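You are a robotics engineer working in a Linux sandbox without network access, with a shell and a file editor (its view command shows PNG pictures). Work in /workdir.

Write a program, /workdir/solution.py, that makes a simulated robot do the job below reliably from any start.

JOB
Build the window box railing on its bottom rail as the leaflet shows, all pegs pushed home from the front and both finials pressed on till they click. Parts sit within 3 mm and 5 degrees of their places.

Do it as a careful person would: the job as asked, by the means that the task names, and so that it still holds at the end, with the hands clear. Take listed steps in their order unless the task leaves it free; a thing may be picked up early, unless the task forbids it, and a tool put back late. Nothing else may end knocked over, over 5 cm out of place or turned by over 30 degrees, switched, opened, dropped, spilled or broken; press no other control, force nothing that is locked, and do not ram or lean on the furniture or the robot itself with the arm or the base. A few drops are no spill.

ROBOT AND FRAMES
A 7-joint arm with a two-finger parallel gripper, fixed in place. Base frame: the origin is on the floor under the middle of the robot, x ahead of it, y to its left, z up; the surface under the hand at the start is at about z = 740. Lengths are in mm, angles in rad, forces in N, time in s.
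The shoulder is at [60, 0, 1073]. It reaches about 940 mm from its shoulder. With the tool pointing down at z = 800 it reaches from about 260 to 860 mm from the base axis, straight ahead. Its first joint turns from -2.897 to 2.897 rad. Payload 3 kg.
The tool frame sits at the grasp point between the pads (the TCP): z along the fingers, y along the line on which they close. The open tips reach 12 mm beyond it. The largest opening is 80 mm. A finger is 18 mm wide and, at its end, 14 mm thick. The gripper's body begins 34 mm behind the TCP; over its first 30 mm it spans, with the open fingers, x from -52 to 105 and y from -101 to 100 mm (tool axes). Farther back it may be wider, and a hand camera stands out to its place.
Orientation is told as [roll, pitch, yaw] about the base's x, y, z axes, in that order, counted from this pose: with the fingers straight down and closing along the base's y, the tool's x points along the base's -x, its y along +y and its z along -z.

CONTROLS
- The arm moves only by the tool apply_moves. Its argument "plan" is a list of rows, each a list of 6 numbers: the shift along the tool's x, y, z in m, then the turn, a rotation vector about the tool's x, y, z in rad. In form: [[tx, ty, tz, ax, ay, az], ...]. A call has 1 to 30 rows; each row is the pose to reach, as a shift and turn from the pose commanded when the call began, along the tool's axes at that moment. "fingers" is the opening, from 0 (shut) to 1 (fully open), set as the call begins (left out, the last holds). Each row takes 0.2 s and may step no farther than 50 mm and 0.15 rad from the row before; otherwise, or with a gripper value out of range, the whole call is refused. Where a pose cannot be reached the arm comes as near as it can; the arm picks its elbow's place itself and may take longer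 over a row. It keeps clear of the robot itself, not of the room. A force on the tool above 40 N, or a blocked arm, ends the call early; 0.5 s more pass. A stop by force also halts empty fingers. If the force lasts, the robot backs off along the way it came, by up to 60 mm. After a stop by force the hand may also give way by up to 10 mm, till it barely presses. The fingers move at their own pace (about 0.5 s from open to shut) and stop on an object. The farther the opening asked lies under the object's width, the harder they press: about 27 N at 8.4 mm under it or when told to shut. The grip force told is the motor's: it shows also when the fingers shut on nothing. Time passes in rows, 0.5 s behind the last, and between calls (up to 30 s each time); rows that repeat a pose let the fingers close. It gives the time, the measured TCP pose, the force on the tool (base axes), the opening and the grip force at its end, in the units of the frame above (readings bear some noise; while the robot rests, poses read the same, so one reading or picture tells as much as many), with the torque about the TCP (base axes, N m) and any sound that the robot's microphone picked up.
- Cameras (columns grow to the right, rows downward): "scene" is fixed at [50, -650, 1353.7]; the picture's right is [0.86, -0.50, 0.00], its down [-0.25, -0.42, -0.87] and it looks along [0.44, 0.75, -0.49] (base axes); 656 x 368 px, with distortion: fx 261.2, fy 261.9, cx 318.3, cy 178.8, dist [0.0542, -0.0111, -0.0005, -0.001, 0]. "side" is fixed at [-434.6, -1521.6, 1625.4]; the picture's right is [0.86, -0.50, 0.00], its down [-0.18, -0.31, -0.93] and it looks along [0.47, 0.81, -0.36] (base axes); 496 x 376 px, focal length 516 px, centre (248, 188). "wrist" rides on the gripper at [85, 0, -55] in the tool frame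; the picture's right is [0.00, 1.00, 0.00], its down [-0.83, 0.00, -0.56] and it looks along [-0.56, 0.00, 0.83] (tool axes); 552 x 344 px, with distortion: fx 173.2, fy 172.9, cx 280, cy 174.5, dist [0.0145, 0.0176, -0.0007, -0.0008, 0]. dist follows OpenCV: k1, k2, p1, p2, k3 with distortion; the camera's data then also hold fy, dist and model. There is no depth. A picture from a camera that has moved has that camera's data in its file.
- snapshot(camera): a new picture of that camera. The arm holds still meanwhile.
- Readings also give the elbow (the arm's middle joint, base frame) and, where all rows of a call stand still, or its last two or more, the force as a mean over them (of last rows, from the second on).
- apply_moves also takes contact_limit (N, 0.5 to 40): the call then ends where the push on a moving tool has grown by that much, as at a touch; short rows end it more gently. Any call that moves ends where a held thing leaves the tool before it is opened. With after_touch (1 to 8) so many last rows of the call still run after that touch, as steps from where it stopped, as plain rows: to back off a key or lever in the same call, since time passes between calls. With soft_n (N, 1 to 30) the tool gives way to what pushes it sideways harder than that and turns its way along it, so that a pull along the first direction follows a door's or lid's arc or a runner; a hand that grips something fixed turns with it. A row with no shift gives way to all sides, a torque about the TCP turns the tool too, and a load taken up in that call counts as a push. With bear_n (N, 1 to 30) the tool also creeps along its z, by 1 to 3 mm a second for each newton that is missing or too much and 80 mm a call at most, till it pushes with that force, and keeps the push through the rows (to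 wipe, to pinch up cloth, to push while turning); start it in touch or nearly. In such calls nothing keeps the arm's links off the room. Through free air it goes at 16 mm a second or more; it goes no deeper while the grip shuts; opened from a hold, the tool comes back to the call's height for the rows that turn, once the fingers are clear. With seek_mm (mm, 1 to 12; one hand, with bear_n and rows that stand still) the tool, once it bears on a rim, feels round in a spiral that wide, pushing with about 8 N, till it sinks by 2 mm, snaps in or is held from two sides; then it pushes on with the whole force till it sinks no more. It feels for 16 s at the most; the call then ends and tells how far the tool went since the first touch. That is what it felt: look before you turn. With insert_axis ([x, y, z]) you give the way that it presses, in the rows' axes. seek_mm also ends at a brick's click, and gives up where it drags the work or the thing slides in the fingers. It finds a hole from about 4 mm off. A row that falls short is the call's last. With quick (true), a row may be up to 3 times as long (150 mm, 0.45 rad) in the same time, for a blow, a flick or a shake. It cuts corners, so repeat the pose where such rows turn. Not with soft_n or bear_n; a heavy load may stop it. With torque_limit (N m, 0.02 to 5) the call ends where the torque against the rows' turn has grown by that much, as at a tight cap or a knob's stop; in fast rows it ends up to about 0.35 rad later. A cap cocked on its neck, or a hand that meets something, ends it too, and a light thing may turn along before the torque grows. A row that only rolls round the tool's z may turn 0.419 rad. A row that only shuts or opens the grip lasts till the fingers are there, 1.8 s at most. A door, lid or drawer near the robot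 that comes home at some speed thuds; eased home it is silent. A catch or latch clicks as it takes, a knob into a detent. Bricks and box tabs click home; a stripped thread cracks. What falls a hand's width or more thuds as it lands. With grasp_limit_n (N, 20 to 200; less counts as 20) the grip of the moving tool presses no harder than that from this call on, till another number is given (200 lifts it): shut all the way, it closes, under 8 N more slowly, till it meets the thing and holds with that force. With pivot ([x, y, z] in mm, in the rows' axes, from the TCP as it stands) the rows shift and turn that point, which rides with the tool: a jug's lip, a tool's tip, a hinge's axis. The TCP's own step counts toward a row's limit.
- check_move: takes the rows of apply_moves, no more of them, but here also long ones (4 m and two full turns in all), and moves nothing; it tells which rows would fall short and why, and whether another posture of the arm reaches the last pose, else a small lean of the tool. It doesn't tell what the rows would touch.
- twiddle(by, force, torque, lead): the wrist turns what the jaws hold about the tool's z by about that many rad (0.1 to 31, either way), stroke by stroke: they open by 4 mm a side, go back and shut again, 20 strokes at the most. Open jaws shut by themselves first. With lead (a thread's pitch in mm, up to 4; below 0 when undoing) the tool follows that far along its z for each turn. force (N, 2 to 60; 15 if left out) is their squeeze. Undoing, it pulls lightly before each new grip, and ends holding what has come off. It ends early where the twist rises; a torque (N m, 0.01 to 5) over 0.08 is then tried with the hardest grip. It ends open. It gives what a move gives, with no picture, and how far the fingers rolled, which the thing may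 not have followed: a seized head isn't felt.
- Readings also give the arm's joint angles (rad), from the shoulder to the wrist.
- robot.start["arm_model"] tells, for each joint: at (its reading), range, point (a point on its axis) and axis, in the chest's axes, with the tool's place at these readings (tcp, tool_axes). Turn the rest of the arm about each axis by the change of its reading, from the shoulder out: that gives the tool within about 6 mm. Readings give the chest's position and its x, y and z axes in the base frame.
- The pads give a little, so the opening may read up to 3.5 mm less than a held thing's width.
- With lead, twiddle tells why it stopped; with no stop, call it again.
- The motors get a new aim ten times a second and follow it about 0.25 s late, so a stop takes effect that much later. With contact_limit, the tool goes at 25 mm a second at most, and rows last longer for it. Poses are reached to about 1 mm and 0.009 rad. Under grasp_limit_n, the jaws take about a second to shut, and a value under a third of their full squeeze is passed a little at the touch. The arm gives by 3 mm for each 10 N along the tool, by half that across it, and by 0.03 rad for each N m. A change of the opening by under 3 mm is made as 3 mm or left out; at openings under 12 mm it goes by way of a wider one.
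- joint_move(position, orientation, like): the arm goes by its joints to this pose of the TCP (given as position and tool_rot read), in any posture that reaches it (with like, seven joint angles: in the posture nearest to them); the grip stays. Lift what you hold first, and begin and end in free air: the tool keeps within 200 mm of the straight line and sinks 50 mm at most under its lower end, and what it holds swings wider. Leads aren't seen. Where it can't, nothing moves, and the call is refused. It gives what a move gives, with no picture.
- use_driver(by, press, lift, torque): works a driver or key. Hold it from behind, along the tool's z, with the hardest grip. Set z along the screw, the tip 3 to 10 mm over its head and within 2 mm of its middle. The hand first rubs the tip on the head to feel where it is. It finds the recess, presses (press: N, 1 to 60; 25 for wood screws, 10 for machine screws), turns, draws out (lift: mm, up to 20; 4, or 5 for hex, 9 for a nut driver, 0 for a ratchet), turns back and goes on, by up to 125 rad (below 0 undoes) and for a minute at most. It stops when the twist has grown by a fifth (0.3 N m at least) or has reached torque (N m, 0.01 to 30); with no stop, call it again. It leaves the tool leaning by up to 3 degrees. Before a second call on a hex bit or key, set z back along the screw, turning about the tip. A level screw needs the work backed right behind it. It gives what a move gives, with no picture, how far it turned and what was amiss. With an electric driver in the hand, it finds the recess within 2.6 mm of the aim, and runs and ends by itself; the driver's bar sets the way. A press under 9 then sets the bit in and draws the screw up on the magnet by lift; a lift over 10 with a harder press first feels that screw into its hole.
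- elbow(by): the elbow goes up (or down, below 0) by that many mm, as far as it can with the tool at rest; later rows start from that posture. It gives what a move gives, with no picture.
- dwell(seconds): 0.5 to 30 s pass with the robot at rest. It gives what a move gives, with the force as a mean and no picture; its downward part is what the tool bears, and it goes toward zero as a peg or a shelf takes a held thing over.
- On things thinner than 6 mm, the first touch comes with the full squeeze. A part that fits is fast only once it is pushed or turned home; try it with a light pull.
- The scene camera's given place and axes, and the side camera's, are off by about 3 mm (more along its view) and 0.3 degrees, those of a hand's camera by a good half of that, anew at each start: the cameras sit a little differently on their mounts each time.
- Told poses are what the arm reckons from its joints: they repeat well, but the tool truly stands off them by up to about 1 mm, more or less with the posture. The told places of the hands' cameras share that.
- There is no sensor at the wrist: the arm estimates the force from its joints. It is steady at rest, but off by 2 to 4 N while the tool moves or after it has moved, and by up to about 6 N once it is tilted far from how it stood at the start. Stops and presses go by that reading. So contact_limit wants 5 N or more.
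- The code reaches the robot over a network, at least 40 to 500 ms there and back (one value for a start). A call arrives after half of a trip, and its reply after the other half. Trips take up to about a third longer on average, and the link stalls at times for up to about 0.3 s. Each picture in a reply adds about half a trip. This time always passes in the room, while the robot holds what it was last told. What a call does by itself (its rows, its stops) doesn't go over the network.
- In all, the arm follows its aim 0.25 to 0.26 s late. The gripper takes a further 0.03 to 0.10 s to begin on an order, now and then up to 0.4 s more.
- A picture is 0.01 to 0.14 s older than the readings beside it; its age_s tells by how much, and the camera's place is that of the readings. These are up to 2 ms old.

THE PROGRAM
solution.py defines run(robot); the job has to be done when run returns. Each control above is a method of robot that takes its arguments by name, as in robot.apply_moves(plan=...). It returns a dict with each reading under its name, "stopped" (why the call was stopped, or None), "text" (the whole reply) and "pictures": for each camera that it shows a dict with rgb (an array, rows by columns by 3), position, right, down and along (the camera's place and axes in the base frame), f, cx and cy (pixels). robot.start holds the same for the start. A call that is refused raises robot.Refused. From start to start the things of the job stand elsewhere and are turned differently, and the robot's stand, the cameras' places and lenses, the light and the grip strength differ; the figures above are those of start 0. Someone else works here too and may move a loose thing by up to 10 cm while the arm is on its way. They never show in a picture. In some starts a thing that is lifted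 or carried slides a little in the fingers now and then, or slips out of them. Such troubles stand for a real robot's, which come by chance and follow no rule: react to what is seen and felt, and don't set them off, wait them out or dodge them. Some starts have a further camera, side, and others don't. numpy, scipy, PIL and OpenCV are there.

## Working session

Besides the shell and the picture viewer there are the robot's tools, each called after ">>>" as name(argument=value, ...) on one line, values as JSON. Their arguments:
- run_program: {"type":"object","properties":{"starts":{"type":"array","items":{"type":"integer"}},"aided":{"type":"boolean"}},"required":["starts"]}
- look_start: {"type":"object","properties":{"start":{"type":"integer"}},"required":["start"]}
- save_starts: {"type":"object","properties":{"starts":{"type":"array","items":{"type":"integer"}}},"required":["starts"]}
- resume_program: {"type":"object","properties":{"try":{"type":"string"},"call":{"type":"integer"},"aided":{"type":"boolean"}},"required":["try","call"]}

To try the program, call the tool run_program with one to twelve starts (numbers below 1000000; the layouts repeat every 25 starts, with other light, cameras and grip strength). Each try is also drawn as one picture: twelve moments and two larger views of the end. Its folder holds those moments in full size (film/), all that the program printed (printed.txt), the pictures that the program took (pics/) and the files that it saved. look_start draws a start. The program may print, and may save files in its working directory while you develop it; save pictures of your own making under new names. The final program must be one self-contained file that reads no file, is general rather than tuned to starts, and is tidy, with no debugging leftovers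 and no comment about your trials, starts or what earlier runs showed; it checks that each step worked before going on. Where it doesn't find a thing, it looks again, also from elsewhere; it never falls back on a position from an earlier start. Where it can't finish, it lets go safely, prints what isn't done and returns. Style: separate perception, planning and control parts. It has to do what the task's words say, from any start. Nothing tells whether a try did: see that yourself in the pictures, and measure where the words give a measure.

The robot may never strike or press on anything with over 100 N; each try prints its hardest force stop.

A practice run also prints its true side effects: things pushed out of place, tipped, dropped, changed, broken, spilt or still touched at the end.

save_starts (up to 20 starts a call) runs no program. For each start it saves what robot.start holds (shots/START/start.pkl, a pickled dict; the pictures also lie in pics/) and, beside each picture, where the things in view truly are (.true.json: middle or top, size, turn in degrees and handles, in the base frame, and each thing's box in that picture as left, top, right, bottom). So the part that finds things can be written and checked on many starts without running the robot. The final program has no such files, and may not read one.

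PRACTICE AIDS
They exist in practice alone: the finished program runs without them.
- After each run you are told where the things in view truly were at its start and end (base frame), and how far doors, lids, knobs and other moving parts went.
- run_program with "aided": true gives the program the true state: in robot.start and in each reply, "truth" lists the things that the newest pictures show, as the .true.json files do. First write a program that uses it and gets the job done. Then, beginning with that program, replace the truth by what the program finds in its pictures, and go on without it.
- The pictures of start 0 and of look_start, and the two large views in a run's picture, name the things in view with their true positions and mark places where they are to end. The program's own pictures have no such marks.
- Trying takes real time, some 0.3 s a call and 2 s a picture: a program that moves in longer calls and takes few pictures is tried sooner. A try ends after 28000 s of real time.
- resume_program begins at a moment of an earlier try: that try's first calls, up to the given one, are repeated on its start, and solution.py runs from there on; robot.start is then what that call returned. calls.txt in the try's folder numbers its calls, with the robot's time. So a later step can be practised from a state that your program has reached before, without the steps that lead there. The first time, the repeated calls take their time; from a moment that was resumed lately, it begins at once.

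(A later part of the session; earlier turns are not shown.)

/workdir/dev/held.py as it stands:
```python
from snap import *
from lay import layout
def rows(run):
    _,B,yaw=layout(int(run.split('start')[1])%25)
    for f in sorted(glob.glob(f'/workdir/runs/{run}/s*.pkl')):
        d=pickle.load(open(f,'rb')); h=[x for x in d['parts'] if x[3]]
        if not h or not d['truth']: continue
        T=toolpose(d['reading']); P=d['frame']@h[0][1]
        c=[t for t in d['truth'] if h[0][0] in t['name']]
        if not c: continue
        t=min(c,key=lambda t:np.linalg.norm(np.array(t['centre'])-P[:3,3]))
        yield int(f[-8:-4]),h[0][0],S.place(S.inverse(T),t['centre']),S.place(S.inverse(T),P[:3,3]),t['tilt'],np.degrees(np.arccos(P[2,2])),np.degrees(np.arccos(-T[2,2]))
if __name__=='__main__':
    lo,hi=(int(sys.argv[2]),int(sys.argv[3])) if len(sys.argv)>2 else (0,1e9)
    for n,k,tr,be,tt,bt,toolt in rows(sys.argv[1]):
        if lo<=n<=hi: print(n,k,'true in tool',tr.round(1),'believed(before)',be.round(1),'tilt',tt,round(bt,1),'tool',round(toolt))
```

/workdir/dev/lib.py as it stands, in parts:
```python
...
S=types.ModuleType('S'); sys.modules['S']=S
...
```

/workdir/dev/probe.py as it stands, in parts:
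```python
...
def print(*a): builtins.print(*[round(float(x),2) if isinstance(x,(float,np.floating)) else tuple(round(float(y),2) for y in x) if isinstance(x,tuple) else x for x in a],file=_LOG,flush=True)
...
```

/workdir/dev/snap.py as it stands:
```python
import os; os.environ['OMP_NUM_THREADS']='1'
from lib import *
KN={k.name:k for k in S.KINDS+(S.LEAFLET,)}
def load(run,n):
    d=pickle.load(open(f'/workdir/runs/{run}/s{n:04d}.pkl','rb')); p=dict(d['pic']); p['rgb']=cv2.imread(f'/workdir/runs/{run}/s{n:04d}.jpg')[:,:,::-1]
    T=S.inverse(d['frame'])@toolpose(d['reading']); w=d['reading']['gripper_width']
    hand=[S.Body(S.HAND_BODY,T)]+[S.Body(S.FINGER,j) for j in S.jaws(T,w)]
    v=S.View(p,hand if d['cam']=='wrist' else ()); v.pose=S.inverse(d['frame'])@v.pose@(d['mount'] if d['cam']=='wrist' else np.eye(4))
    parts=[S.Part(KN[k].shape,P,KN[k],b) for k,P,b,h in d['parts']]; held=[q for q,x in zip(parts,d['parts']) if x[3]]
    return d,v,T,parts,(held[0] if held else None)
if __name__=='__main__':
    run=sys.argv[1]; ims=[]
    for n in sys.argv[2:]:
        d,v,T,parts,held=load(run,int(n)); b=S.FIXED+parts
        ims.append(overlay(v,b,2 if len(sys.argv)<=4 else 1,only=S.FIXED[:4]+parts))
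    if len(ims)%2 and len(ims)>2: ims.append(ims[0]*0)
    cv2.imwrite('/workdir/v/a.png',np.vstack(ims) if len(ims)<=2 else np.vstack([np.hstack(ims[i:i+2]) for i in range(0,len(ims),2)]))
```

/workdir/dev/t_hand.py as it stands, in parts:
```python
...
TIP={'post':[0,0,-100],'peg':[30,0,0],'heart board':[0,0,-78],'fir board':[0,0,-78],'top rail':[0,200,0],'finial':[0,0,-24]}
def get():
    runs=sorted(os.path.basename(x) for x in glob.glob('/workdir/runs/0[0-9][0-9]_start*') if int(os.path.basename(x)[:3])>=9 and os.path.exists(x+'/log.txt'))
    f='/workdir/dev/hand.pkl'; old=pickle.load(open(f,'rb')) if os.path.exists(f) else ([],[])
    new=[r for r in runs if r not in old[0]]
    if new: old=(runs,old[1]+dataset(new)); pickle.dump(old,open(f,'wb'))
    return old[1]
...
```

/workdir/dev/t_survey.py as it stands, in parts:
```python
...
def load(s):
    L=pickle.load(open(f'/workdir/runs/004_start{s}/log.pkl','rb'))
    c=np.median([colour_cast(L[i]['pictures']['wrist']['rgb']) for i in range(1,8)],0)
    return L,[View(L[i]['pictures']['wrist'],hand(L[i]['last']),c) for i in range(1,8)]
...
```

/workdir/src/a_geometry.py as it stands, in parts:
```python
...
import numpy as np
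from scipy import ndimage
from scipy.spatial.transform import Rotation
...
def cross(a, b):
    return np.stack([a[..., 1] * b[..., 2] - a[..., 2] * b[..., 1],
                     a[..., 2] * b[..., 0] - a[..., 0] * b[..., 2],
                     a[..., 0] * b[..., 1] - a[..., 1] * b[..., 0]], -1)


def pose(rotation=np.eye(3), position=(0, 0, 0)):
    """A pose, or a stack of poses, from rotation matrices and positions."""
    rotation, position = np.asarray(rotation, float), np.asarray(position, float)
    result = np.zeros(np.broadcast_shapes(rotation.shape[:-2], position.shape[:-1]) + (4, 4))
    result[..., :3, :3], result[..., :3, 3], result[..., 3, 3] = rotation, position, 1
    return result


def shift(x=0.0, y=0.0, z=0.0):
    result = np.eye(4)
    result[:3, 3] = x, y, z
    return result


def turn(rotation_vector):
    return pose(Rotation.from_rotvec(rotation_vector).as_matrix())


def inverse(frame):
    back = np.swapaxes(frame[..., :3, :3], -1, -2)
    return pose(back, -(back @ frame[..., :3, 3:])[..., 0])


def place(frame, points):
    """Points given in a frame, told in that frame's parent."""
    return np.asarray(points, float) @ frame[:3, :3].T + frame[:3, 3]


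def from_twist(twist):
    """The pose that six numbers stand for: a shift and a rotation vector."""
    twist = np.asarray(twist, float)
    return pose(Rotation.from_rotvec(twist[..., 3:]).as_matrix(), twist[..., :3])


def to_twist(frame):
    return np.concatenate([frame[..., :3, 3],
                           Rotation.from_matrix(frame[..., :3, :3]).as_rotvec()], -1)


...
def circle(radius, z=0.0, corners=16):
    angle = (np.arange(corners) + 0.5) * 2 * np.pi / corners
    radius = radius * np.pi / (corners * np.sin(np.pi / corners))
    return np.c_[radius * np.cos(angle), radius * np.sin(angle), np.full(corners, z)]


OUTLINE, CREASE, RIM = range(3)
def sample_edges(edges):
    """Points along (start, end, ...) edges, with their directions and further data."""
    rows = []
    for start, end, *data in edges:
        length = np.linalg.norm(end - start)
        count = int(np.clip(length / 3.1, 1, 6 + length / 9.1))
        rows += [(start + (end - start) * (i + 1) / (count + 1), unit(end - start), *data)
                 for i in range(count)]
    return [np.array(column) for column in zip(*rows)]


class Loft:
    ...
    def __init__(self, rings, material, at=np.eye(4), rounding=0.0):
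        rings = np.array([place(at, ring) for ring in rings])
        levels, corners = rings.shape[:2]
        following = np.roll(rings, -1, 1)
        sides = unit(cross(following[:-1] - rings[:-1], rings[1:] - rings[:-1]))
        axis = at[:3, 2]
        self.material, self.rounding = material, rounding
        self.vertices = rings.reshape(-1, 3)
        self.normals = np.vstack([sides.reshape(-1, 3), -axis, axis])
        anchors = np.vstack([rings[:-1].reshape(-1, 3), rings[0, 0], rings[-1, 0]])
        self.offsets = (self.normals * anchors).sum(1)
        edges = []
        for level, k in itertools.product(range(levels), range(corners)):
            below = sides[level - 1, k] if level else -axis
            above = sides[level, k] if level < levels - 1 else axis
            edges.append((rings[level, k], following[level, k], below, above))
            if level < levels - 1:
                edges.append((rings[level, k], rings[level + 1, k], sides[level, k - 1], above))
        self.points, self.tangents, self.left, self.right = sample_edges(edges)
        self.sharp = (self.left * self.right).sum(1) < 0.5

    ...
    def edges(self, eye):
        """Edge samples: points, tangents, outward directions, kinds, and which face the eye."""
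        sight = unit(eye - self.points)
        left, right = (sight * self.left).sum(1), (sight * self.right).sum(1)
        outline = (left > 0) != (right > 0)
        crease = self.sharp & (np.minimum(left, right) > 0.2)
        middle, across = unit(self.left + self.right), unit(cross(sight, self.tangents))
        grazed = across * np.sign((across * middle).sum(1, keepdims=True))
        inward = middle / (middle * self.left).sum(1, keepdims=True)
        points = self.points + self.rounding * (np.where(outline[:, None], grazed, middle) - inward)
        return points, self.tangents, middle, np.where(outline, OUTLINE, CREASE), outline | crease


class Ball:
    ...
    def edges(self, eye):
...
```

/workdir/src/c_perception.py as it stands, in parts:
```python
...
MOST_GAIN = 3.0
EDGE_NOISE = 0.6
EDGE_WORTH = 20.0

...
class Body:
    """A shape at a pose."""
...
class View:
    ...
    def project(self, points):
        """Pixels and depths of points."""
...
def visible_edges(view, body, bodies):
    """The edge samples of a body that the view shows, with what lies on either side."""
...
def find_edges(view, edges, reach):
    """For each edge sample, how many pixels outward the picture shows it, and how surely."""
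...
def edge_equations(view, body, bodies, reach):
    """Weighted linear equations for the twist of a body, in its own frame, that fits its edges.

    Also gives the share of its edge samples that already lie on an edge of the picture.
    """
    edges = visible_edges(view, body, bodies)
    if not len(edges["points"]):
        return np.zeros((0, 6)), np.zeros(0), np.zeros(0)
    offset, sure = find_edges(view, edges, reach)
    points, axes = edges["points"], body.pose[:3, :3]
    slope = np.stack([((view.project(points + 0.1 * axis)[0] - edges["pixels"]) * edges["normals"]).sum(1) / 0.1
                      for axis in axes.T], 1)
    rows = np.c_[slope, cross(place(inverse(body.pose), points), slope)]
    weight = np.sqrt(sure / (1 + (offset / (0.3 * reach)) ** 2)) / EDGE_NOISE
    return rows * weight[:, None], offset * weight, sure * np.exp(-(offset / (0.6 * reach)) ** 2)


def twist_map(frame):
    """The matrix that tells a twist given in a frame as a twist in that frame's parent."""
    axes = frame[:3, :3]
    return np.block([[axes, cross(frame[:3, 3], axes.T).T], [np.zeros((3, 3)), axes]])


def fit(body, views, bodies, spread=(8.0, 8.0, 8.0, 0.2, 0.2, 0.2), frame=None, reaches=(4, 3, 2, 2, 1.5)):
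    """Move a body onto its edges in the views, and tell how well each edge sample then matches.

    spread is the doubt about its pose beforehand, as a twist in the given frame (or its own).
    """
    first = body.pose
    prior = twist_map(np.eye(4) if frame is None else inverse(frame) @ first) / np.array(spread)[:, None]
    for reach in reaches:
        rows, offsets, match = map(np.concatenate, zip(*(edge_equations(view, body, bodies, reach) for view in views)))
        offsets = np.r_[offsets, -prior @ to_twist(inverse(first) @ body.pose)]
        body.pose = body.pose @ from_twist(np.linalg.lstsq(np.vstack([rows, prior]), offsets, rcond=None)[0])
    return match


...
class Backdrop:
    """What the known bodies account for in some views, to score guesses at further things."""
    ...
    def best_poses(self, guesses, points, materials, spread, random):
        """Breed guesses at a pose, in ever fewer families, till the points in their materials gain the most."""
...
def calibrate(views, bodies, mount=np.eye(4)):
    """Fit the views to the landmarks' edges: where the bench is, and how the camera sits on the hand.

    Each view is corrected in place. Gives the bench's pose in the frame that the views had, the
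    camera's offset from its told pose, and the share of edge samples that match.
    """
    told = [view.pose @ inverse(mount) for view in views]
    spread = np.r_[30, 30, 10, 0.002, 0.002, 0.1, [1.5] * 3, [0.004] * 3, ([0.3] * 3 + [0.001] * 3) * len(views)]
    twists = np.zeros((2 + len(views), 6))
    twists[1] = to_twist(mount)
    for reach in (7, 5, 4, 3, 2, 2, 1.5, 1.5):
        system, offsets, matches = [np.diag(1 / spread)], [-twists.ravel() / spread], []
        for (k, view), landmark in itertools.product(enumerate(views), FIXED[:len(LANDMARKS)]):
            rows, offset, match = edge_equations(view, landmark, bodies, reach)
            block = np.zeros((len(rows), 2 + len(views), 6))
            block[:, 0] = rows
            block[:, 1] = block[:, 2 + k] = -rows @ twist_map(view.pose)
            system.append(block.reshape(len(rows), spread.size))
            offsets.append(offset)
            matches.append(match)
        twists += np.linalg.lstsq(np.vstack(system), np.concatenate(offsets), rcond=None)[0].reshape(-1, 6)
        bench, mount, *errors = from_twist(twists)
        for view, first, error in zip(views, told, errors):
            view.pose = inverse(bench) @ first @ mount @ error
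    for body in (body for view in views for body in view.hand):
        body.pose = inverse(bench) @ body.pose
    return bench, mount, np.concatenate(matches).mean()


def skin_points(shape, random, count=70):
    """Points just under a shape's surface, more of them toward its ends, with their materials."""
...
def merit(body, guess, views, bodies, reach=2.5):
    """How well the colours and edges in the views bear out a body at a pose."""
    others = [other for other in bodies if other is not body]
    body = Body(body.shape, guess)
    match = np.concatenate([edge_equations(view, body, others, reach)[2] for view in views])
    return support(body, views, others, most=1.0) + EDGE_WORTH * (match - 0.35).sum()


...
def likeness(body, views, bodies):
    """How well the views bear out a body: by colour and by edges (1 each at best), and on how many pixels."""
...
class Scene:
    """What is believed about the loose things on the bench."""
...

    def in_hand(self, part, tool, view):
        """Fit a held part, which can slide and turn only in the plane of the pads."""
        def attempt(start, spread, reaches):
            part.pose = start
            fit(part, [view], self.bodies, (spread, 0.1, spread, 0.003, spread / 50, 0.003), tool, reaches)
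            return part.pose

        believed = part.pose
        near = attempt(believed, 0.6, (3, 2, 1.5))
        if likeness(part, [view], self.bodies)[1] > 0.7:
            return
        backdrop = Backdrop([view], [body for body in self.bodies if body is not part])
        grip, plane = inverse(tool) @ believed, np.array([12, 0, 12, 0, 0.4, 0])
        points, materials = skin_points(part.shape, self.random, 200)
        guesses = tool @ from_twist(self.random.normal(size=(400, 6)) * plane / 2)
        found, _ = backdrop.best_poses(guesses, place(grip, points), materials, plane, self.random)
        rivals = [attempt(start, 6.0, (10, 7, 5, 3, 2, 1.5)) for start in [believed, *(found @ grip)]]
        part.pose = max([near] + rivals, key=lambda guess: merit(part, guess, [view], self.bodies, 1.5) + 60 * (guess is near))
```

```bash
cd /workdir; cp -r src /tmp/src_009; python - <<'E'
import re
p='src/a_geometry.py'; s=open(p).read()
s=s.replace("count = int(np.clip(length / 3.1, 1, 6 + length / 9.1))","count = int(np.clip(length / 3.1, 1 if length < 4.5 else 4, 6 + length / 9.1))")
s=s.replace("self.sharp = (self.left * self.right).sum(1) < 0.5","self.bluntness = (self.left * self.right).sum(1)")
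s=s.replace("""        crease = self.sharp & (np.minimum(left, right) > 0.2)
""","""        near = np.linalg.norm(eye - self.points, axis=1) < 130
        crease = (self.bluntness < np.where(near, 0.85, 0.5)) & (np.minimum(left, right) > 0.2)
""")
open(p,'w').write(s)
p='src/c_perception.py'; s=open(p).read()
s=s.replace('''    """Weighted linear equations for the twist of a body, in its own frame, that fits its edges.

    Also gives''','''    """Weighted linear equations for the twist of a body, in its own frame, that fits its edges.

    A seventh unknown is how many pixels its outline looks swollen. Also gives''')
s=s.replace("return np.zeros((0, 6)), np.zeros(0), np.zeros(0)","return np.zeros((0, 7)), np.zeros(0), np.zeros(0)")
s=s.replace("rows = np.c_[slope, cross(place(inverse(body.pose), points), slope)]","rows = np.c_[slope, cross(place(inverse(body.pose), points), slope), edges[\"kind\"] == OUTLINE]")
s=s.replace('''        offsets = np.r_[offsets, -prior @ to_twist(inverse(first) @ body.pose)]
        body.pose = body.pose @ from_twist(np.linalg.lstsq(np.vstack([rows, prior]), offsets, rcond=None)[0])
''','''        offsets = np.r_[offsets, -prior @ to_twist(inverse(first) @ body.pose), 0]
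        system = np.vstack([rows, linalg.block_diag(prior, 1 / SWELLING)])
        body.pose = body.pose @ from_twist(np.linalg.lstsq(system, offsets, rcond=None)[0][:6])
''')
s=s.replace("""            block[:, 0] = rows
            block[:, 1] = block[:, 2 + k] = -rows @ twist_map(view.pose)""","""            block[:, 0] = rows[:, :6]
            block[:, 1] = block[:, 2 + k] = -rows[:, :6] @ twist_map(view.pose)""")
s=s.replace("EDGE_NOISE = 0.6\n","EDGE_NOISE, SWELLING = 0.6, 0.3\n")
i=s.index("    def in_hand(self")
s=s[:i]+'''    def in_hand(self, part, tool, view):
        """Fit a held part, which can slide and turn only in the plane of the pads."""
        def attempt(start, spread, reaches):
            part.pose = start
            fit(part, [view], self.bodies, (spread, 0.6, spread, 0.005, spread / 60, 0.005), pads, reaches)
            return part.pose

        def score(guess):
            twist = to_twist(inverse(pads) @ guess @ inverse(believed) @ pads)
            return merit(part, guess, [view], self.bodies, 1.5) - PEN[0] * np.linalg.norm(twist / [4, 1, 4, 0.02, 0.12, 0.02])

        believed, pads = part.pose, tool @ shift(z=4)
        near = attempt(believed, PEN[2], (3, 2, 1.5))
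        backdrop = Backdrop([view], [body for body in self.bodies if body is not part])
        grip, plane = inverse(pads) @ believed, np.array([8, 0, 8, 0, 0.4, 0])
        points, materials = skin_points(part.shape, self.random, 200)
        guesses = pads @ from_twist(self.random.normal(size=(400, 6)) * plane / 2)
        found, _ = backdrop.best_poses(guesses, place(grip, points), materials, plane, self.random)
        turned = pads @ turn(np.outer([-0.16, -0.08, 0, 0.08, 0.16], Y))
        rivals = [attempt(start, 4.0, (8, 5, 3, 2, 1.5)) for start in np.vstack([turned, found]) @ grip]
        best = max(rivals, key=score)
        self.info = score(best) - score(near), near, best
        part.pose = best if score(best) > score(near) + PEN[1] else near


PEN = [60, 60, 0.3]
'''+"\n\n"
open(p,'w').write(s)
E
grep -n "import" src/a_geometry.py; sed -i 's/from scipy import ndimage/from scipy import linalg, ndimage/' src/a_geometry.py
cat > dev/t_hand2.py <<'E'
from t_hand import *
rng=np.random.default_rng(0); R=[]; only=sys.argv[1] if len(sys.argv)>1 else ''
for run,n,name,grip,k in get():
    if only not in name: continue
    d,v,T,parts,held=load(run,n); sc=S.Scene(np.random.default_rng(1)); sc.parts=parts
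    for amp in (0,1):
        g=T[2,:3]*[1,0,1]; c=rng.integers(3); tw=np.r_[g*rng.uniform(2,8)*(c!=0),0,rng.choice([-1,1])*rng.uniform(.04,.2)*(c!=1),0]*amp
        if name=='top rail': tw[4]*=.3
        P0=held.pose=T@S.shift(z=4)@S.from_twist(tw)@S.shift(z=-4)@grip
        sc.in_hand(held,T,v); gain,near,best=sc.info
        def err(P):
            e=S.inverse(grip)[:3,:3]@(S.place(S.inverse(T)@P,TIP[name])-S.place(grip,TIP[name]))
            return (np.linalg.norm(e[1:]),abs(e[0])) if name=='peg' else (np.linalg.norm(e[:2]),abs(e[2]))
        lk=[S.likeness(S.Body(held.shape,P),[v],[b for b in sc.bodies if b is not held])[1] for P in (near,best)]
        R.append((run,n,name,k,amp,gain,*err(P0),*err(near),*err(best),*lk))
pickle.dump(R,open('/tmp/h2.pkl','wb'))
E
cat > dev/t_hand3.py <<'E'
import pickle,numpy as np,sys
np.set_printoptions(precision=2,suppress=True,linewidth=170)
R=pickle.load(open('/tmp/h2.pkl','rb'))
for name in ('post','peg','board','rail','finial'):
    for amp in (0,1):
        r=np.array([x[5:] for x in R if name in x[2] and x[4]==amp])
        if len(r): print(name,amp,len(r),'gain',np.percentile(r[:,0],[0,10,50,90,100]).round(),'near side',np.percentile(r[:,3],[50,90,100]),'best side',np.percentile(r[:,5],[50,90,100]),'along',np.percentile(r[:,6],[50,90,100]))
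th=float(sys.argv[1])
for x in R:
    e=x[10:12] if x[5]>th else x[8:10]
    if e[0]>2.2 or e[1]>4.5: print(*x[:5],round(x[5]),np.array(x[6:]))
E
cd dev; time python t_hand2.py; python t_hand3.py 60
```

```text
7:import itertools
8:from contextlib import contextmanager, suppress
9:from dataclasses import dataclass, field
10:from functools import lru_cache
12:import cv2
13:import numpy as np
14:from scipy import ndimage
15:from scipy.spatial.transform import Rotation
post 0 17 gain [-233.  -72.  157.  455.  699.] near side [0.56 0.75 1.47] best side [0.91 5.43 6.6 ] along [0.75 2.34 2.88]
post 1 17 gain [  18.  491. 1891. 5302. 7402.] near side [17.16 27.49 27.96] best side [ 1.28 11.52 20.22] along [1.35 4.52 6.26]
peg 0 35 gain [ -3.   5.  59. 239. 393.] near side [0.47 0.71 1.  ] best side [1.56 4.83 5.39] along [1.69 3.09 3.8 ]
peg 1 35 gain [ 61. 145. 264. 440. 685.] near side [ 5.06  8.97 13.73] best side [ 2.14 14.42 22.79] along [ 2.2   7.33 13.55]
board 0 70 gain [-377.  -78.   56.  188. 1339.] near side [0.85 1.46 1.92] best side [ 2.81 15.72 23.03] along [0.86 2.58 8.58]
board 1 70 gain [-500.  -51.  236.  848. 2727.] near side [ 9.17 23.94 27.65] best side [ 7.81 29.51 68.48] along [ 3.51 11.46 15.68]
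rail 0 8 gain [   1.    3.   16.  402. 1006.] near side [0.68 1.26 1.39] best side [0.88 1.37 1.43] along [0.34 1.09 1.28]
rail 1 8 gain [  575.   995.  4820. 25597. 28007.] near side [0.25 1.26 1.44] best side [1.06 1.36 1.44] along [ 0.37  4.1  10.82]
finial 0 14 gain [-280. -181.   23.  233.  281.] near side [0.44 0.78 1.19] best side [0.89 3.72 6.37] along [1.78 4.25 5.87]
finial 1 14 gain [ 214.  867. 1127. 2681. 3435.] near side [0.44 4.18 5.3 ] best side [0.93 6.08 9.1 ] along [ 2.56  5.79 13.9 ]
009_start1 45 post 1 1 7402 [23.16  2.81 24.14  2.83  3.84  1.28  0.2   0.45]
009_start1 50 post 2 0 699 [0.   0.   0.41 0.05 4.8  0.73 0.32 0.46]
009_start1 50 post 2 1 289 [0.05 6.89 1.18 6.66 1.37 6.26 0.4  0.42]
009_start1 82 post 3 1 5127 [16.14  7.69 15.83  7.29 19.2   5.02  0.4   0.25]
009_start1 107 peg 1 0 243 [0.   0.   0.17 0.22 5.39 1.74 0.71 0.81]
009_start1 210 peg 3 1 402 [3.79 0.22 4.09 0.18 1.22 4.66 0.53 0.66]
009_start1 246 heart board 1 1 -207 [ 0.06  5.77  1.33  5.57  1.16 10.78  0.68  0.62]
009_start1 251 heart board 2 1 160 [27.73  2.74 27.65  2.59  8.41  3.36  0.35  0.66]
009_start1 267 heart board 1 1 230 [ 0.03  5.18  1.26  5.17 25.04  5.18  0.65  0.66]
009_start1 272 heart board 2 1 303 [21.85  4.44 21.43  4.66 11.23  2.39  0.55  0.7 ]
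009_start1 295 heart board 2 1 70 [0.01 4.88 1.36 4.64 2.25 4.78 0.81 0.83]
009_start1 314 heart board 1 1 -234 [ 0.06  4.66  0.52  4.64 13.83  6.44  0.44  0.35]
009_start1 318 heart board 2 1 235 [ 0.08  6.31  1.72  6.36 33.95 13.86  0.44  0.15]
009_start1 488 heart board 1 0 152 [0.   0.   0.47 0.15 2.57 0.61 0.77 0.88]
009_start1 488 heart board 1 1 107 [7.09 0.16 6.66 0.16 2.54 0.75 0.8  0.87]
009_start1 492 heart board 2 0 117 [0.   0.   1.92 0.03 3.06 0.34 0.84 0.91]
009_start1 492 heart board 2 1 499 [11.01  0.47 12.46  0.73  3.06  0.34  0.69  0.91]
009_start1 497 heart board 3 0 118 [0.   0.   1.87 0.03 2.73 0.31 0.84 0.89]
009_start1 497 heart board 3 1 889 [17.98  6.62 17.04  5.93  0.17 15.68  0.6   0.68]
009_start1 514 fir board 1 1 -319 [ 0.03  6.91  0.46  7.25 11.31  8.41  0.64  0.65]
009_start1 519 fir board 2 1 26 [8.88 0.25 8.77 0.53 1.05 0.52 0.53 0.68]
009_start1 535 fir board 1 1 101 [0.03 4.49 1.48 4.43 7.67 3.54 0.67 0.75]
009_start1 541 fir board 2 0 119 [ 0.    0.    1.15  0.16 15.7   2.34  0.66  0.8 ]
009_start1 541 fir board 2 1 131 [21.2   1.66 21.1   1.62 15.65  2.33  0.68  0.8 ]
009_start1 558 fir board 1 1 124 [0.04 4.28 1.21 4.44 7.95 3.48 0.6  0.69]
009_start1 564 fir board 2 0 112 [0.   0.   1.21 0.12 4.67 0.97 0.65 0.68]
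009_start1 564 fir board 2 1 419 [24.78  2.14 24.74  2.25  4.15  0.71  0.43  0.68]
009_start1 584 top rail 2 1 24564 [ 0.02  7.55  0.16  7.28  0.79 10.82  0.3   0.55]
009_start1 606 peg 2 1 308 [3.23 0.3  3.25 0.26 1.98 7.18 0.45 0.75]
009_start10 50 post 2 1 18 [12.08  6.48 12.03  6.38  2.97  1.68  0.23  0.34]
009_start10 73 post 2 1 1379 [17.58  3.33 17.27  2.98  4.98  1.35  0.34  0.49]
009_start10 88 peg 1 0 273 [0.   0.   0.34 0.19 5.31 1.66 0.77 0.86]
009_start10 88 peg 1 1 148 [3.17 0.15 3.04 0.77 5.18 1.63 0.8  0.86]
009_start10 94 peg 2 1 368 [7.79 0.12 7.41 0.98 3.2  0.77 0.62 0.86]
009_start10 133 peg 2 1 206 [6.25 1.91 6.2  1.9  8.4  6.44 0.1  0.45]
009_start10 137 peg 3 1 256 [ 6.75  0.54  6.65  0.56 15.38 13.55  0.38  0.85]
009_start10 171 heart board 1 1 -293 [ 0.04  4.29  0.62  4.69 19.57  4.13  0.66  0.63]
009_start10 176 heart board 2 0 72 [ 0.    0.    0.43  0.07 14.69  2.28  0.53  0.6 ]
009_start10 176 heart board 2 1 316 [7.57 0.19 7.26 0.15 3.3  0.58 0.32 0.56]
009_start10 192 heart board 1 0 178 [0.   0.   1.12 0.03 6.97 0.99 0.66 0.71]
009_start10 192 heart board 1 1 206 [10.55  7.15 10.94  7.2   1.07  6.45  0.56  0.55]
009_start10 197 heart board 2 1 302 [0.03 4.44 0.53 4.32 9.7  2.39 0.59 0.66]
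009_start10 214 heart board 1 1 51 [0.03 6.93 0.85 6.82 1.8  6.28 0.57 0.57]
009_start10 220 heart board 2 1 136 [ 0.03  5.02  0.76  4.92 16.16  4.02  0.57  0.59]
009_start10 237 heart board 1 0 154 [0.   0.   1.12 0.11 4.3  1.94 0.59 0.63]
009_start10 237 heart board 1 1 942 [22.79  1.57 22.45  1.62  5.2   1.5   0.32  0.6 ]
009_start10 244 heart board 2 1 500 [15.51  5.87 15.45  5.67 43.47  3.89  0.37  0.19]
009_start10 670 fir board 1 1 860 [23.88  1.99 22.95  1.85  6.05  1.13  0.42  0.68]
009_start10 675 fir board 2 0 89 [0.   0.   0.81 0.29 4.2  0.12 0.58 0.59]
009_start10 675 fir board 2 1 317 [23.92  2.   23.86  2.05  4.83  0.33  0.4   0.59]
009_start10 814 fir board 1 1 223 [14.74  0.74 14.71  0.71  4.7   0.95  0.46  0.68]
009_start10 820 fir board 2 0 146 [ 0.    0.    0.32  0.01 23.03  0.59  0.67  0.66]
009_start10 820 fir board 2 1 448 [12.44  6.86 12.4   6.84 22.79  4.7   0.6   0.55]
009_start10 1565 fir board 1 1 -42 [7.69 0.23 7.77 0.06 1.21 0.86 0.58 0.67]
009_start10 1571 fir board 2 1 522 [13.24  4.76 13.3   4.66 19.02  2.49  0.4   0.48]
009_start10 1588 fir board 1 0 255 [0.   0.   0.04 0.21 2.3  0.94 0.41 0.55]
009_start10 1588 fir board 1 1 847 [2.98 0.06 2.03 0.39 3.39 1.03 0.35 0.52]
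009_start10 1611 fir board 1 1 219 [18.4   1.17 17.7   0.76 18.39  2.2   0.55  0.57]
009_start10 1615 fir board 2 0 210 [ 0.    0.    0.9   0.04 16.05  2.74  0.54  0.7 ]
009_start10 1615 fir board 2 1 364 [21.1   1.55 21.07  1.64  6.24  1.38  0.4   0.62]
009_start10 1652 peg 1 1 268 [ 9.64  0.18 10.01  0.11 12.99  6.97  0.27  0.48]
009_start10 1692 peg 2 0 110 [0.   0.   0.85 0.38 2.21 1.48 0.69 0.81]
009_start10 1692 peg 2 1 436 [7.59 0.81 7.58 0.79 2.31 1.78 0.53 0.81]
009_start10 1764 finial 2 1 2830 [ 0.02  7.88  0.22  7.76  4.02 13.9   0.19  0.72]
009_start3 77 post 2 1 3301 [9.74 5.44 9.95 5.41 2.76 3.41 0.46 0.46]
009_start3 99 peg 1 0 393 [0.   0.   0.43 0.56 5.17 3.11 0.59 0.82]
009_start3 99 peg 1 1 452 [7.54 1.13 7.75 0.92 4.58 2.93 0.54 0.82]
009_start3 104 peg 2 1 327 [0.27 0.53 0.59 0.56 3.54 2.24 0.57 0.89]
009_start3 109 peg 3 0 119 [0.   0.   0.51 0.42 2.87 1.96 0.78 0.9 ]
009_start3 109 peg 3 1 345 [6.67 0.94 6.9  0.63 2.6  1.93 0.6  0.89]
009_start3 152 finial 1 1 2335 [0.09 7.37 0.55 7.18 6.41 3.16 0.25 0.55]
009_start3 158 finial 2 1 214 [1.63 0.04 2.25 0.48 1.95 5.12 0.62 0.72]
009_start3 180 peg 2 1 655 [8.45 0.03 8.14 0.04 0.8  5.35 0.26 0.76]
009_start3 212 heart board 1 1 521 [20.57  7.37 20.67  7.22  0.48 12.3   0.55  0.6 ]
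009_start3 217 heart board 2 0 103 [ 0.    0.    0.46  0.16 11.28  2.57  0.52  0.65]
009_start3 217 heart board 2 1 90 [12.37  0.54 12.32  0.66 11.39  2.6   0.39  0.65]
009_start3 234 heart board 1 1 827 [27.47  8.14 27.04  8.17  9.21  5.65  0.46  0.65]
009_start3 254 heart board 1 1 351 [26.83 10.13 26.61 10.15 38.34 12.07  0.4   0.68]
009_start3 260 heart board 2 1 646 [26.29  2.63 26.09  2.53  4.06 11.4   0.46  0.62]
009_start3 301 fir board 1 0 198 [0.   0.   1.49 0.27 4.83 0.28 0.7  0.68]
009_start3 301 fir board 1 1 895 [11.39  7.44 11.21  7.49 15.95  8.19  0.5   0.47]
009_start3 307 fir board 2 1 348 [ 0.    3.17  0.92  3.13 27.33  5.61  0.5   0.55]
009_start3 323 fir board 1 1 17 [0.01 6.33 0.71 5.98 6.2  5.42 0.68 0.68]
009_start3 327 fir board 2 1 238 [14.72  5.5  14.76  5.45 29.37  6.85  0.66  0.68]
009_start3 344 fir board 1 1 -205 [ 0.    7.17  1.2   7.09 61.15  2.75  0.55  0.29]
009_start3 387 peg 1 1 140 [ 5.62  0.11  5.5   0.16 15.73  8.15  0.32  0.48]
009_start3 423 peg 1 1 145 [13.12  0.56 13.13  0.55 18.74  9.48  0.21  0.36]
009_start3 494 finial 1 1 3435 [2.06 6.3  1.72 5.87 5.31 6.07 0.22 0.68]
009_start6 47 post 1 1 1576 [27.83  2.17 27.96  1.94  6.39  2.88  0.36  0.7 ]
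009_start6 84 post 2 0 665 [0.   0.   0.34 0.29 6.6  0.48 0.58 0.68]
009_start6 84 post 2 1 5564 [ 5.87  7.68  5.93  7.85 20.22  4.19  0.22  0.21]
009_start6 147 peg 1 0 306 [0.   0.   0.26 0.07 5.03 1.9  0.7  0.88]
009_start6 147 peg 1 1 145 [6.83 0.1  6.8  0.17 4.5  1.51 0.53 0.76]
009_start6 152 peg 2 0 131 [0.   0.   0.31 0.22 3.53 1.58 0.82 0.93]
009_start6 152 peg 2 1 215 [3.25 0.   2.82 0.61 3.22 1.51 0.67 0.93]
009_start6 157 peg 3 0 198 [0.   0.   0.48 0.15 4.54 0.74 0.77 0.88]
009_start6 157 peg 3 1 259 [2.41 0.03 2.18 0.06 4.59 0.74 0.72 0.88]
009_start6 192 peg 1 1 443 [13.75  0.02 13.73  0.02  1.07  6.38  0.05  0.77]
009_start6 196 peg 2 1 417 [ 5.63  0.02  5.53  0.01 22.79  7.43  0.06  0.86]
009_start6 229 heart board 1 1 211 [0.01 6.35 1.03 6.35 9.5  7.17 0.6  0.73]
009_start6 234 heart board 2 1 377 [ 0.01  7.34  0.09  7.29 20.23  9.59  0.46  0.42]
009_start6 296 heart board 1 0 137 [0.   0.   1.62 0.12 2.71 0.3  0.67 0.74]
009_start6 296 heart board 1 1 369 [ 0.02  5.9   1.78  5.93 23.69  6.85  0.56  0.55]
009_start6 302 heart board 2 1 163 [ 0.13  7.02  0.74  7.09 21.91  9.46  0.61  0.48]
009_start6 318 heart board 1 0 105 [0.   0.   1.58 0.04 4.05 0.72 0.54 0.65]
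009_start6 318 heart board 1 1 426 [10.08  0.44  9.63  0.18  4.05  0.71  0.39  0.65]
009_start6 567 heart board 1 0 221 [0.   0.   0.75 0.14 6.3  0.38 0.76 0.8 ]
009_start6 567 heart board 1 1 681 [0.   3.04 1.08 3.17 6.29 0.23 0.66 0.86]
009_start6 571 heart board 2 1 847 [15.9   7.61 15.84  7.49 21.62  5.21  0.52  0.44]
009_start6 590 heart board 1 1 -40 [ 0.01  7.93  1.39  7.92  6.36 12.55  0.52  0.61]
009_start6 594 heart board 2 1 93 [0.02 5.88 0.33 5.86 8.78 6.26 0.46 0.53]
009_start6 612 fir board 1 1 -500 [ 0.07  7.09  1.67  7.1  68.48  8.54  0.52  0.27]
009_start6 618 fir board 2 1 521 [22.26  4.54 22.82  4.65 30.78  6.38  0.51  0.8 ]
009_start6 684 fir board 1 0 359 [0.   0.   0.74 0.14 2.9  1.44 0.39 0.53]
009_start6 684 fir board 1 1 902 [26.02  2.2  25.47  2.48  2.85  1.59  0.37  0.46]
009_start6 698 fir board 3 1 27 [ 9.38  3.05  9.58  3.14 35.65 15.6   0.46  0.64]
009_start6 808 fir board 1 1 1066 [11.45  0.45 10.72  0.18  7.09  0.68  0.3   0.47]
009_start6 839 fir board 2 0 132 [ 0.    0.    1.45  0.06 14.03  1.87  0.66  0.83]
009_start6 839 fir board 2 1 756 [ 0.03  3.16  1.3   3.26 14.09  1.92  0.5   0.83]
009_start6 911 peg 1 1 315 [3.36 0.   3.33 0.06 2.85 1.85 0.4  0.69]
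009_start6 915 peg 2 1 328 [3.15 0.03 3.66 0.15 5.38 2.63 0.61 0.82]
009_start6 985 finial 1 0 137 [0.   0.   0.01 0.42 4.42 1.87 0.82 0.72]
009_start6 985 finial 1 1 2327 [2.43 5.66 2.39 5.44 9.1  0.66 0.28 0.2 ]
009_start6 991 finial 2 0 275 [0.   0.   0.81 0.1  6.37 0.03 0.72 0.74]
real	3m7.036s
user	3m5.004s
sys	0m0.406s
```

```bash
cd /workdir/dev; cat > zoom2.py <<'E'
from t_hand import *
def crop(run,n,box,k=4,tw=None):
    grip=[x[3] for x in get() if x[:2]==(run,n)][0]
    d,v,T,parts,held=load(run,n); x0,y0,x1,y1=box; sc=S.Scene(np.random.default_rng(1)); sc.parts=parts
    im=cv2.resize(v.rgb[y0:y1,x0:x1,::-1].astype(np.uint8),None,fx=k,fy=k,interpolation=cv2.INTER_CUBIC)
    im=np.clip(255*(im/255.)**0.7,0,255).astype(np.uint8)
    held.pose=T@grip; sc.in_hand(held,T,v); _,near,best=sc.info
    t=[t for t in d['truth'] if held.kind.name in t['name']]; t=min(t,key=lambda t:np.linalg.norm(t['centre']-(d['frame']@near)[:3,3]))
    print(run,n,'true',t['centre'],t['foot_top_z'],t['tilt'])
    for P,c in ((T@grip,(255,255,0)),(best,(0,0,255))):
        held.pose=P; e=S.visible_edges(v,held,S.FIXED+parts); z=S.place(d['frame']@P,held.shape.vertices)[:,2]
        print('   ',(d['frame']@P)[:3,3],z.min().round(1),z.max().round(1),S.to_twist(S.inverse(T)@P@S.inverse(grip)))
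        for p in e['pixels']: cv2.circle(im,(int((p[0]-x0+.5)*k),int((p[1]-y0+.5)*k)),1,c,-1)
    return im[::-1,::-1]
if __name__=='__main__':
    box=eval(sys.argv[1]); ims=[crop(a.split(':')[0],int(a.split(':')[1]),box) for a in sys.argv[2:]]
    cv2.imwrite('/workdir/v/a.png',np.hstack(ims))
E
python zoom2.py "(245,40,315,230)" 009_start3:99 009_start3:109 009_start6:147 009_start10:88
```

```text
009_start3 99 true [494.0, 289.0, 800.0] [792.0, 809.0] 2
    [494.21 287.44 798.32] 790.1 806.0 [ 0.  0.  0. -0. -0.  0.]
    [495.47 290.56 801.73] 792.0 808.7 [ 3.14 -0.67 -1.84  0.    0.05 -0.  ]
009_start3 109 true [155.0, 629.0, 783.0] [771.0, 796.0] 38
    [154.29 629.28 781.66] 774.4 791.0 [0. 0. 0. 0. 0. 0.]
    [156.07 630.42 783.26] 775.5 791.6 [ 1.82 -0.41 -0.57  0.    0.04 -0.  ]
009_start6 147 true [502.0, -96.0, 800.0] [792.0, 808.0] 1
    [503.01 -96.09 798.5 ] 790.2 806.1 [-0. -0. -0.  0.  0.  0.]
    [504.89 -95.34 802.09] 792.5 809.1 [ 2.01 -0.11 -2.27  0.    0.05 -0.  ]
009_start10 88 true [453.0, -203.0, 800.0] [792.0, 809.0] 1
    [ 453.76 -202.69  799.58] 791.6 807.3 [-0.  0. -0. -0.  0. -0.]
    [ 455.51 -203.28  802.31] 791.9 809.0 [ 1.33 -0.33 -0.41  0.    0.08 -0.  ]
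```

View /workdir/v/a.png

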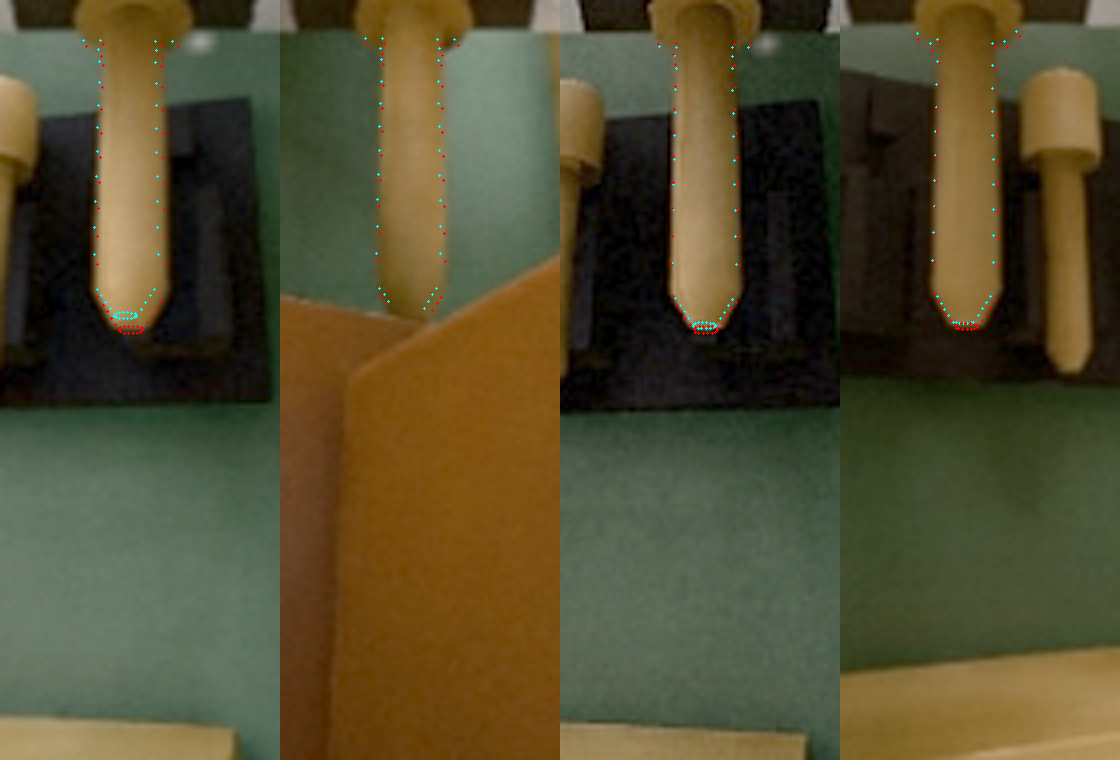

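```bash
cd /workdir/dev; cat > m_rad.py <<'E'
from t_hand import *
import collections
res=collections.defaultdict(list)
for run,n,name,grip,k in get():
    if k>1 or name not in('peg','finial','post') and 'board' not in name: continue
    d,v,T,parts,held=load(run,n); held.pose=T@grip
    e=S.visible_edges(v,held,S.FIXED+parts); off,sure=S.find_edges(v,e,3)
    loc=S.place(S.inverse(held.pose),e['points']); side=np.sign(e['normals'][:,0])*(abs(e['normals'][:,0])>.85)
    sel={'peg':(loc[:,0]>-10)&(loc[:,0]<25),'finial':loc[:,2]>-6,'post':abs(loc[:,2])<50}.get(name,abs(loc[:,2])<70)&(e['kind']==S.OUTLINE)&(sure>.5)
    l,r=sel&(side<0),sel&(side>0)
    if l.sum()>3 and r.sum()>3: res[name].append(((np.median(off[l])+np.median(off[r]))/2,(np.median(off[r])-np.median(off[l]))/2,np.median(e['depth'][sel])/v.focal[0],int(run.split('start')[1])))
for k,r in res.items():
    r=np.array(r); print(k,len(r),'swell px',r[:,0].round(1),'mm/px',np.median(r[:,2]).round(2)); print('   lateral px',[(s,np.median(r[r[:,3]==s,1]).round(1)) for s in set(r[:,3])])
E
python m_rad.py; sed -n '/^def circle/,/^def sample/p' ../src/a_geometry.py; python - <<'E'
from snap import *
ims=[]
for n in (578,):
    import glob
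    fs=sorted(glob.glob('/workdir/runs/009_start3/s*.pkl'))[-3:]
    d,v,T,parts,held=load('009_start3',int(fs[1][-8:-4]))
    for p in parts:
        if 'board' in p.kind.name: p.pose=S.shift(0,round(p.pose[1,3]/51)*51,118)
    # rectify the front plane of the boards
    ys,zs=np.meshgrid(np.arange(-80,80,0.16),np.arange(175,85,-0.16)); px,_=v.project(np.stack([ys*0-5,-ys,zs],-1))
    im=cv2.remap(v.rgb[:,:,::-1].astype(np.uint8),px.astype(np.float32),None,cv2.INTER_CUBIC)
    for z in range(-30,60,10): r=int((175-118-z)/0.16); cv2.line(im,(0,r),(25,r),(0,255,0)); cv2.putText(im,str(z),(28,r+4),0,.4,(0,255,0))
    for m,yc in ((S.FIR_MOTIF,0),(S.HEART_MOTIF,51),(S.HEART_MOTIF,-51)):
        for sg in (1,-1): cv2.polylines(im,[np.int32([((80+yc+sg*y)/.16,(175-118-z)/.16) for y,z in m])],False,(255,255,0))
    cv2.imwrite('/workdir/v/a.png',im)
E
```

```text
post 3 swell px [-0.4  0.1 -0.2] mm/px 0.53
   lateral px [(np.float64(1.0), np.float64(0.3)), (np.float64(3.0), np.float64(0.4)), (np.float64(6.0), np.float64(1.9))]
peg 11 swell px [ 0.5 -0.6  0.5 -0.2  0.2  0.7  0.2  0.   0.6  0.3  0.1] mm/px 0.63
   lateral px [(np.float64(1.0), np.float64(0.0)), (np.float64(10.0), np.float64(0.5)), (np.float64(3.0), np.float64(-0.2)), (np.float64(6.0), np.float64(-0.0))]
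heart board 18 swell px [-0.1 -0.1 -0.  -0.1 -0.3 -0.1 -0.   0.  -0.2 -0.2 -0.1 -0.1  0.  -0.1  0.1  0.  -0.1  0.2] mm/px 0.64
   lateral px [(np.float64(1.0), np.float64(0.6)), (np.float64(10.0), np.float64(-1.1)), (np.float64(3.0), np.float64(-0.7)), (np.float64(6.0), np.float64(-0.9))]
fir board 14 swell px [-0.   0.1  0.   0.1 -0.3  0.2  0.1  0.   0.   0.1 -0.   0.7 -0.2  0. ] mm/px 0.74
   lateral px [(np.float64(1.0), np.float64(0.5)), (np.float64(10.0), np.float64(-1.0)), (np.float64(3.0), np.float64(-0.6)), (np.float64(6.0), np.float64(-0.7))]
def circle(radius, z=0.0, corners=16):
    angle = (np.arange(corners) + 0.5) * 2 * np.pi / corners
    radius = radius * np.pi / (corners * np.sin(np.pi / corners))
    return np.c_[radius * np.cos(angle), radius * np.sin(angle), np.full(corners, z)]


OUTLINE, CREASE, RIM = range(3)


def sample_edges(edges):
```

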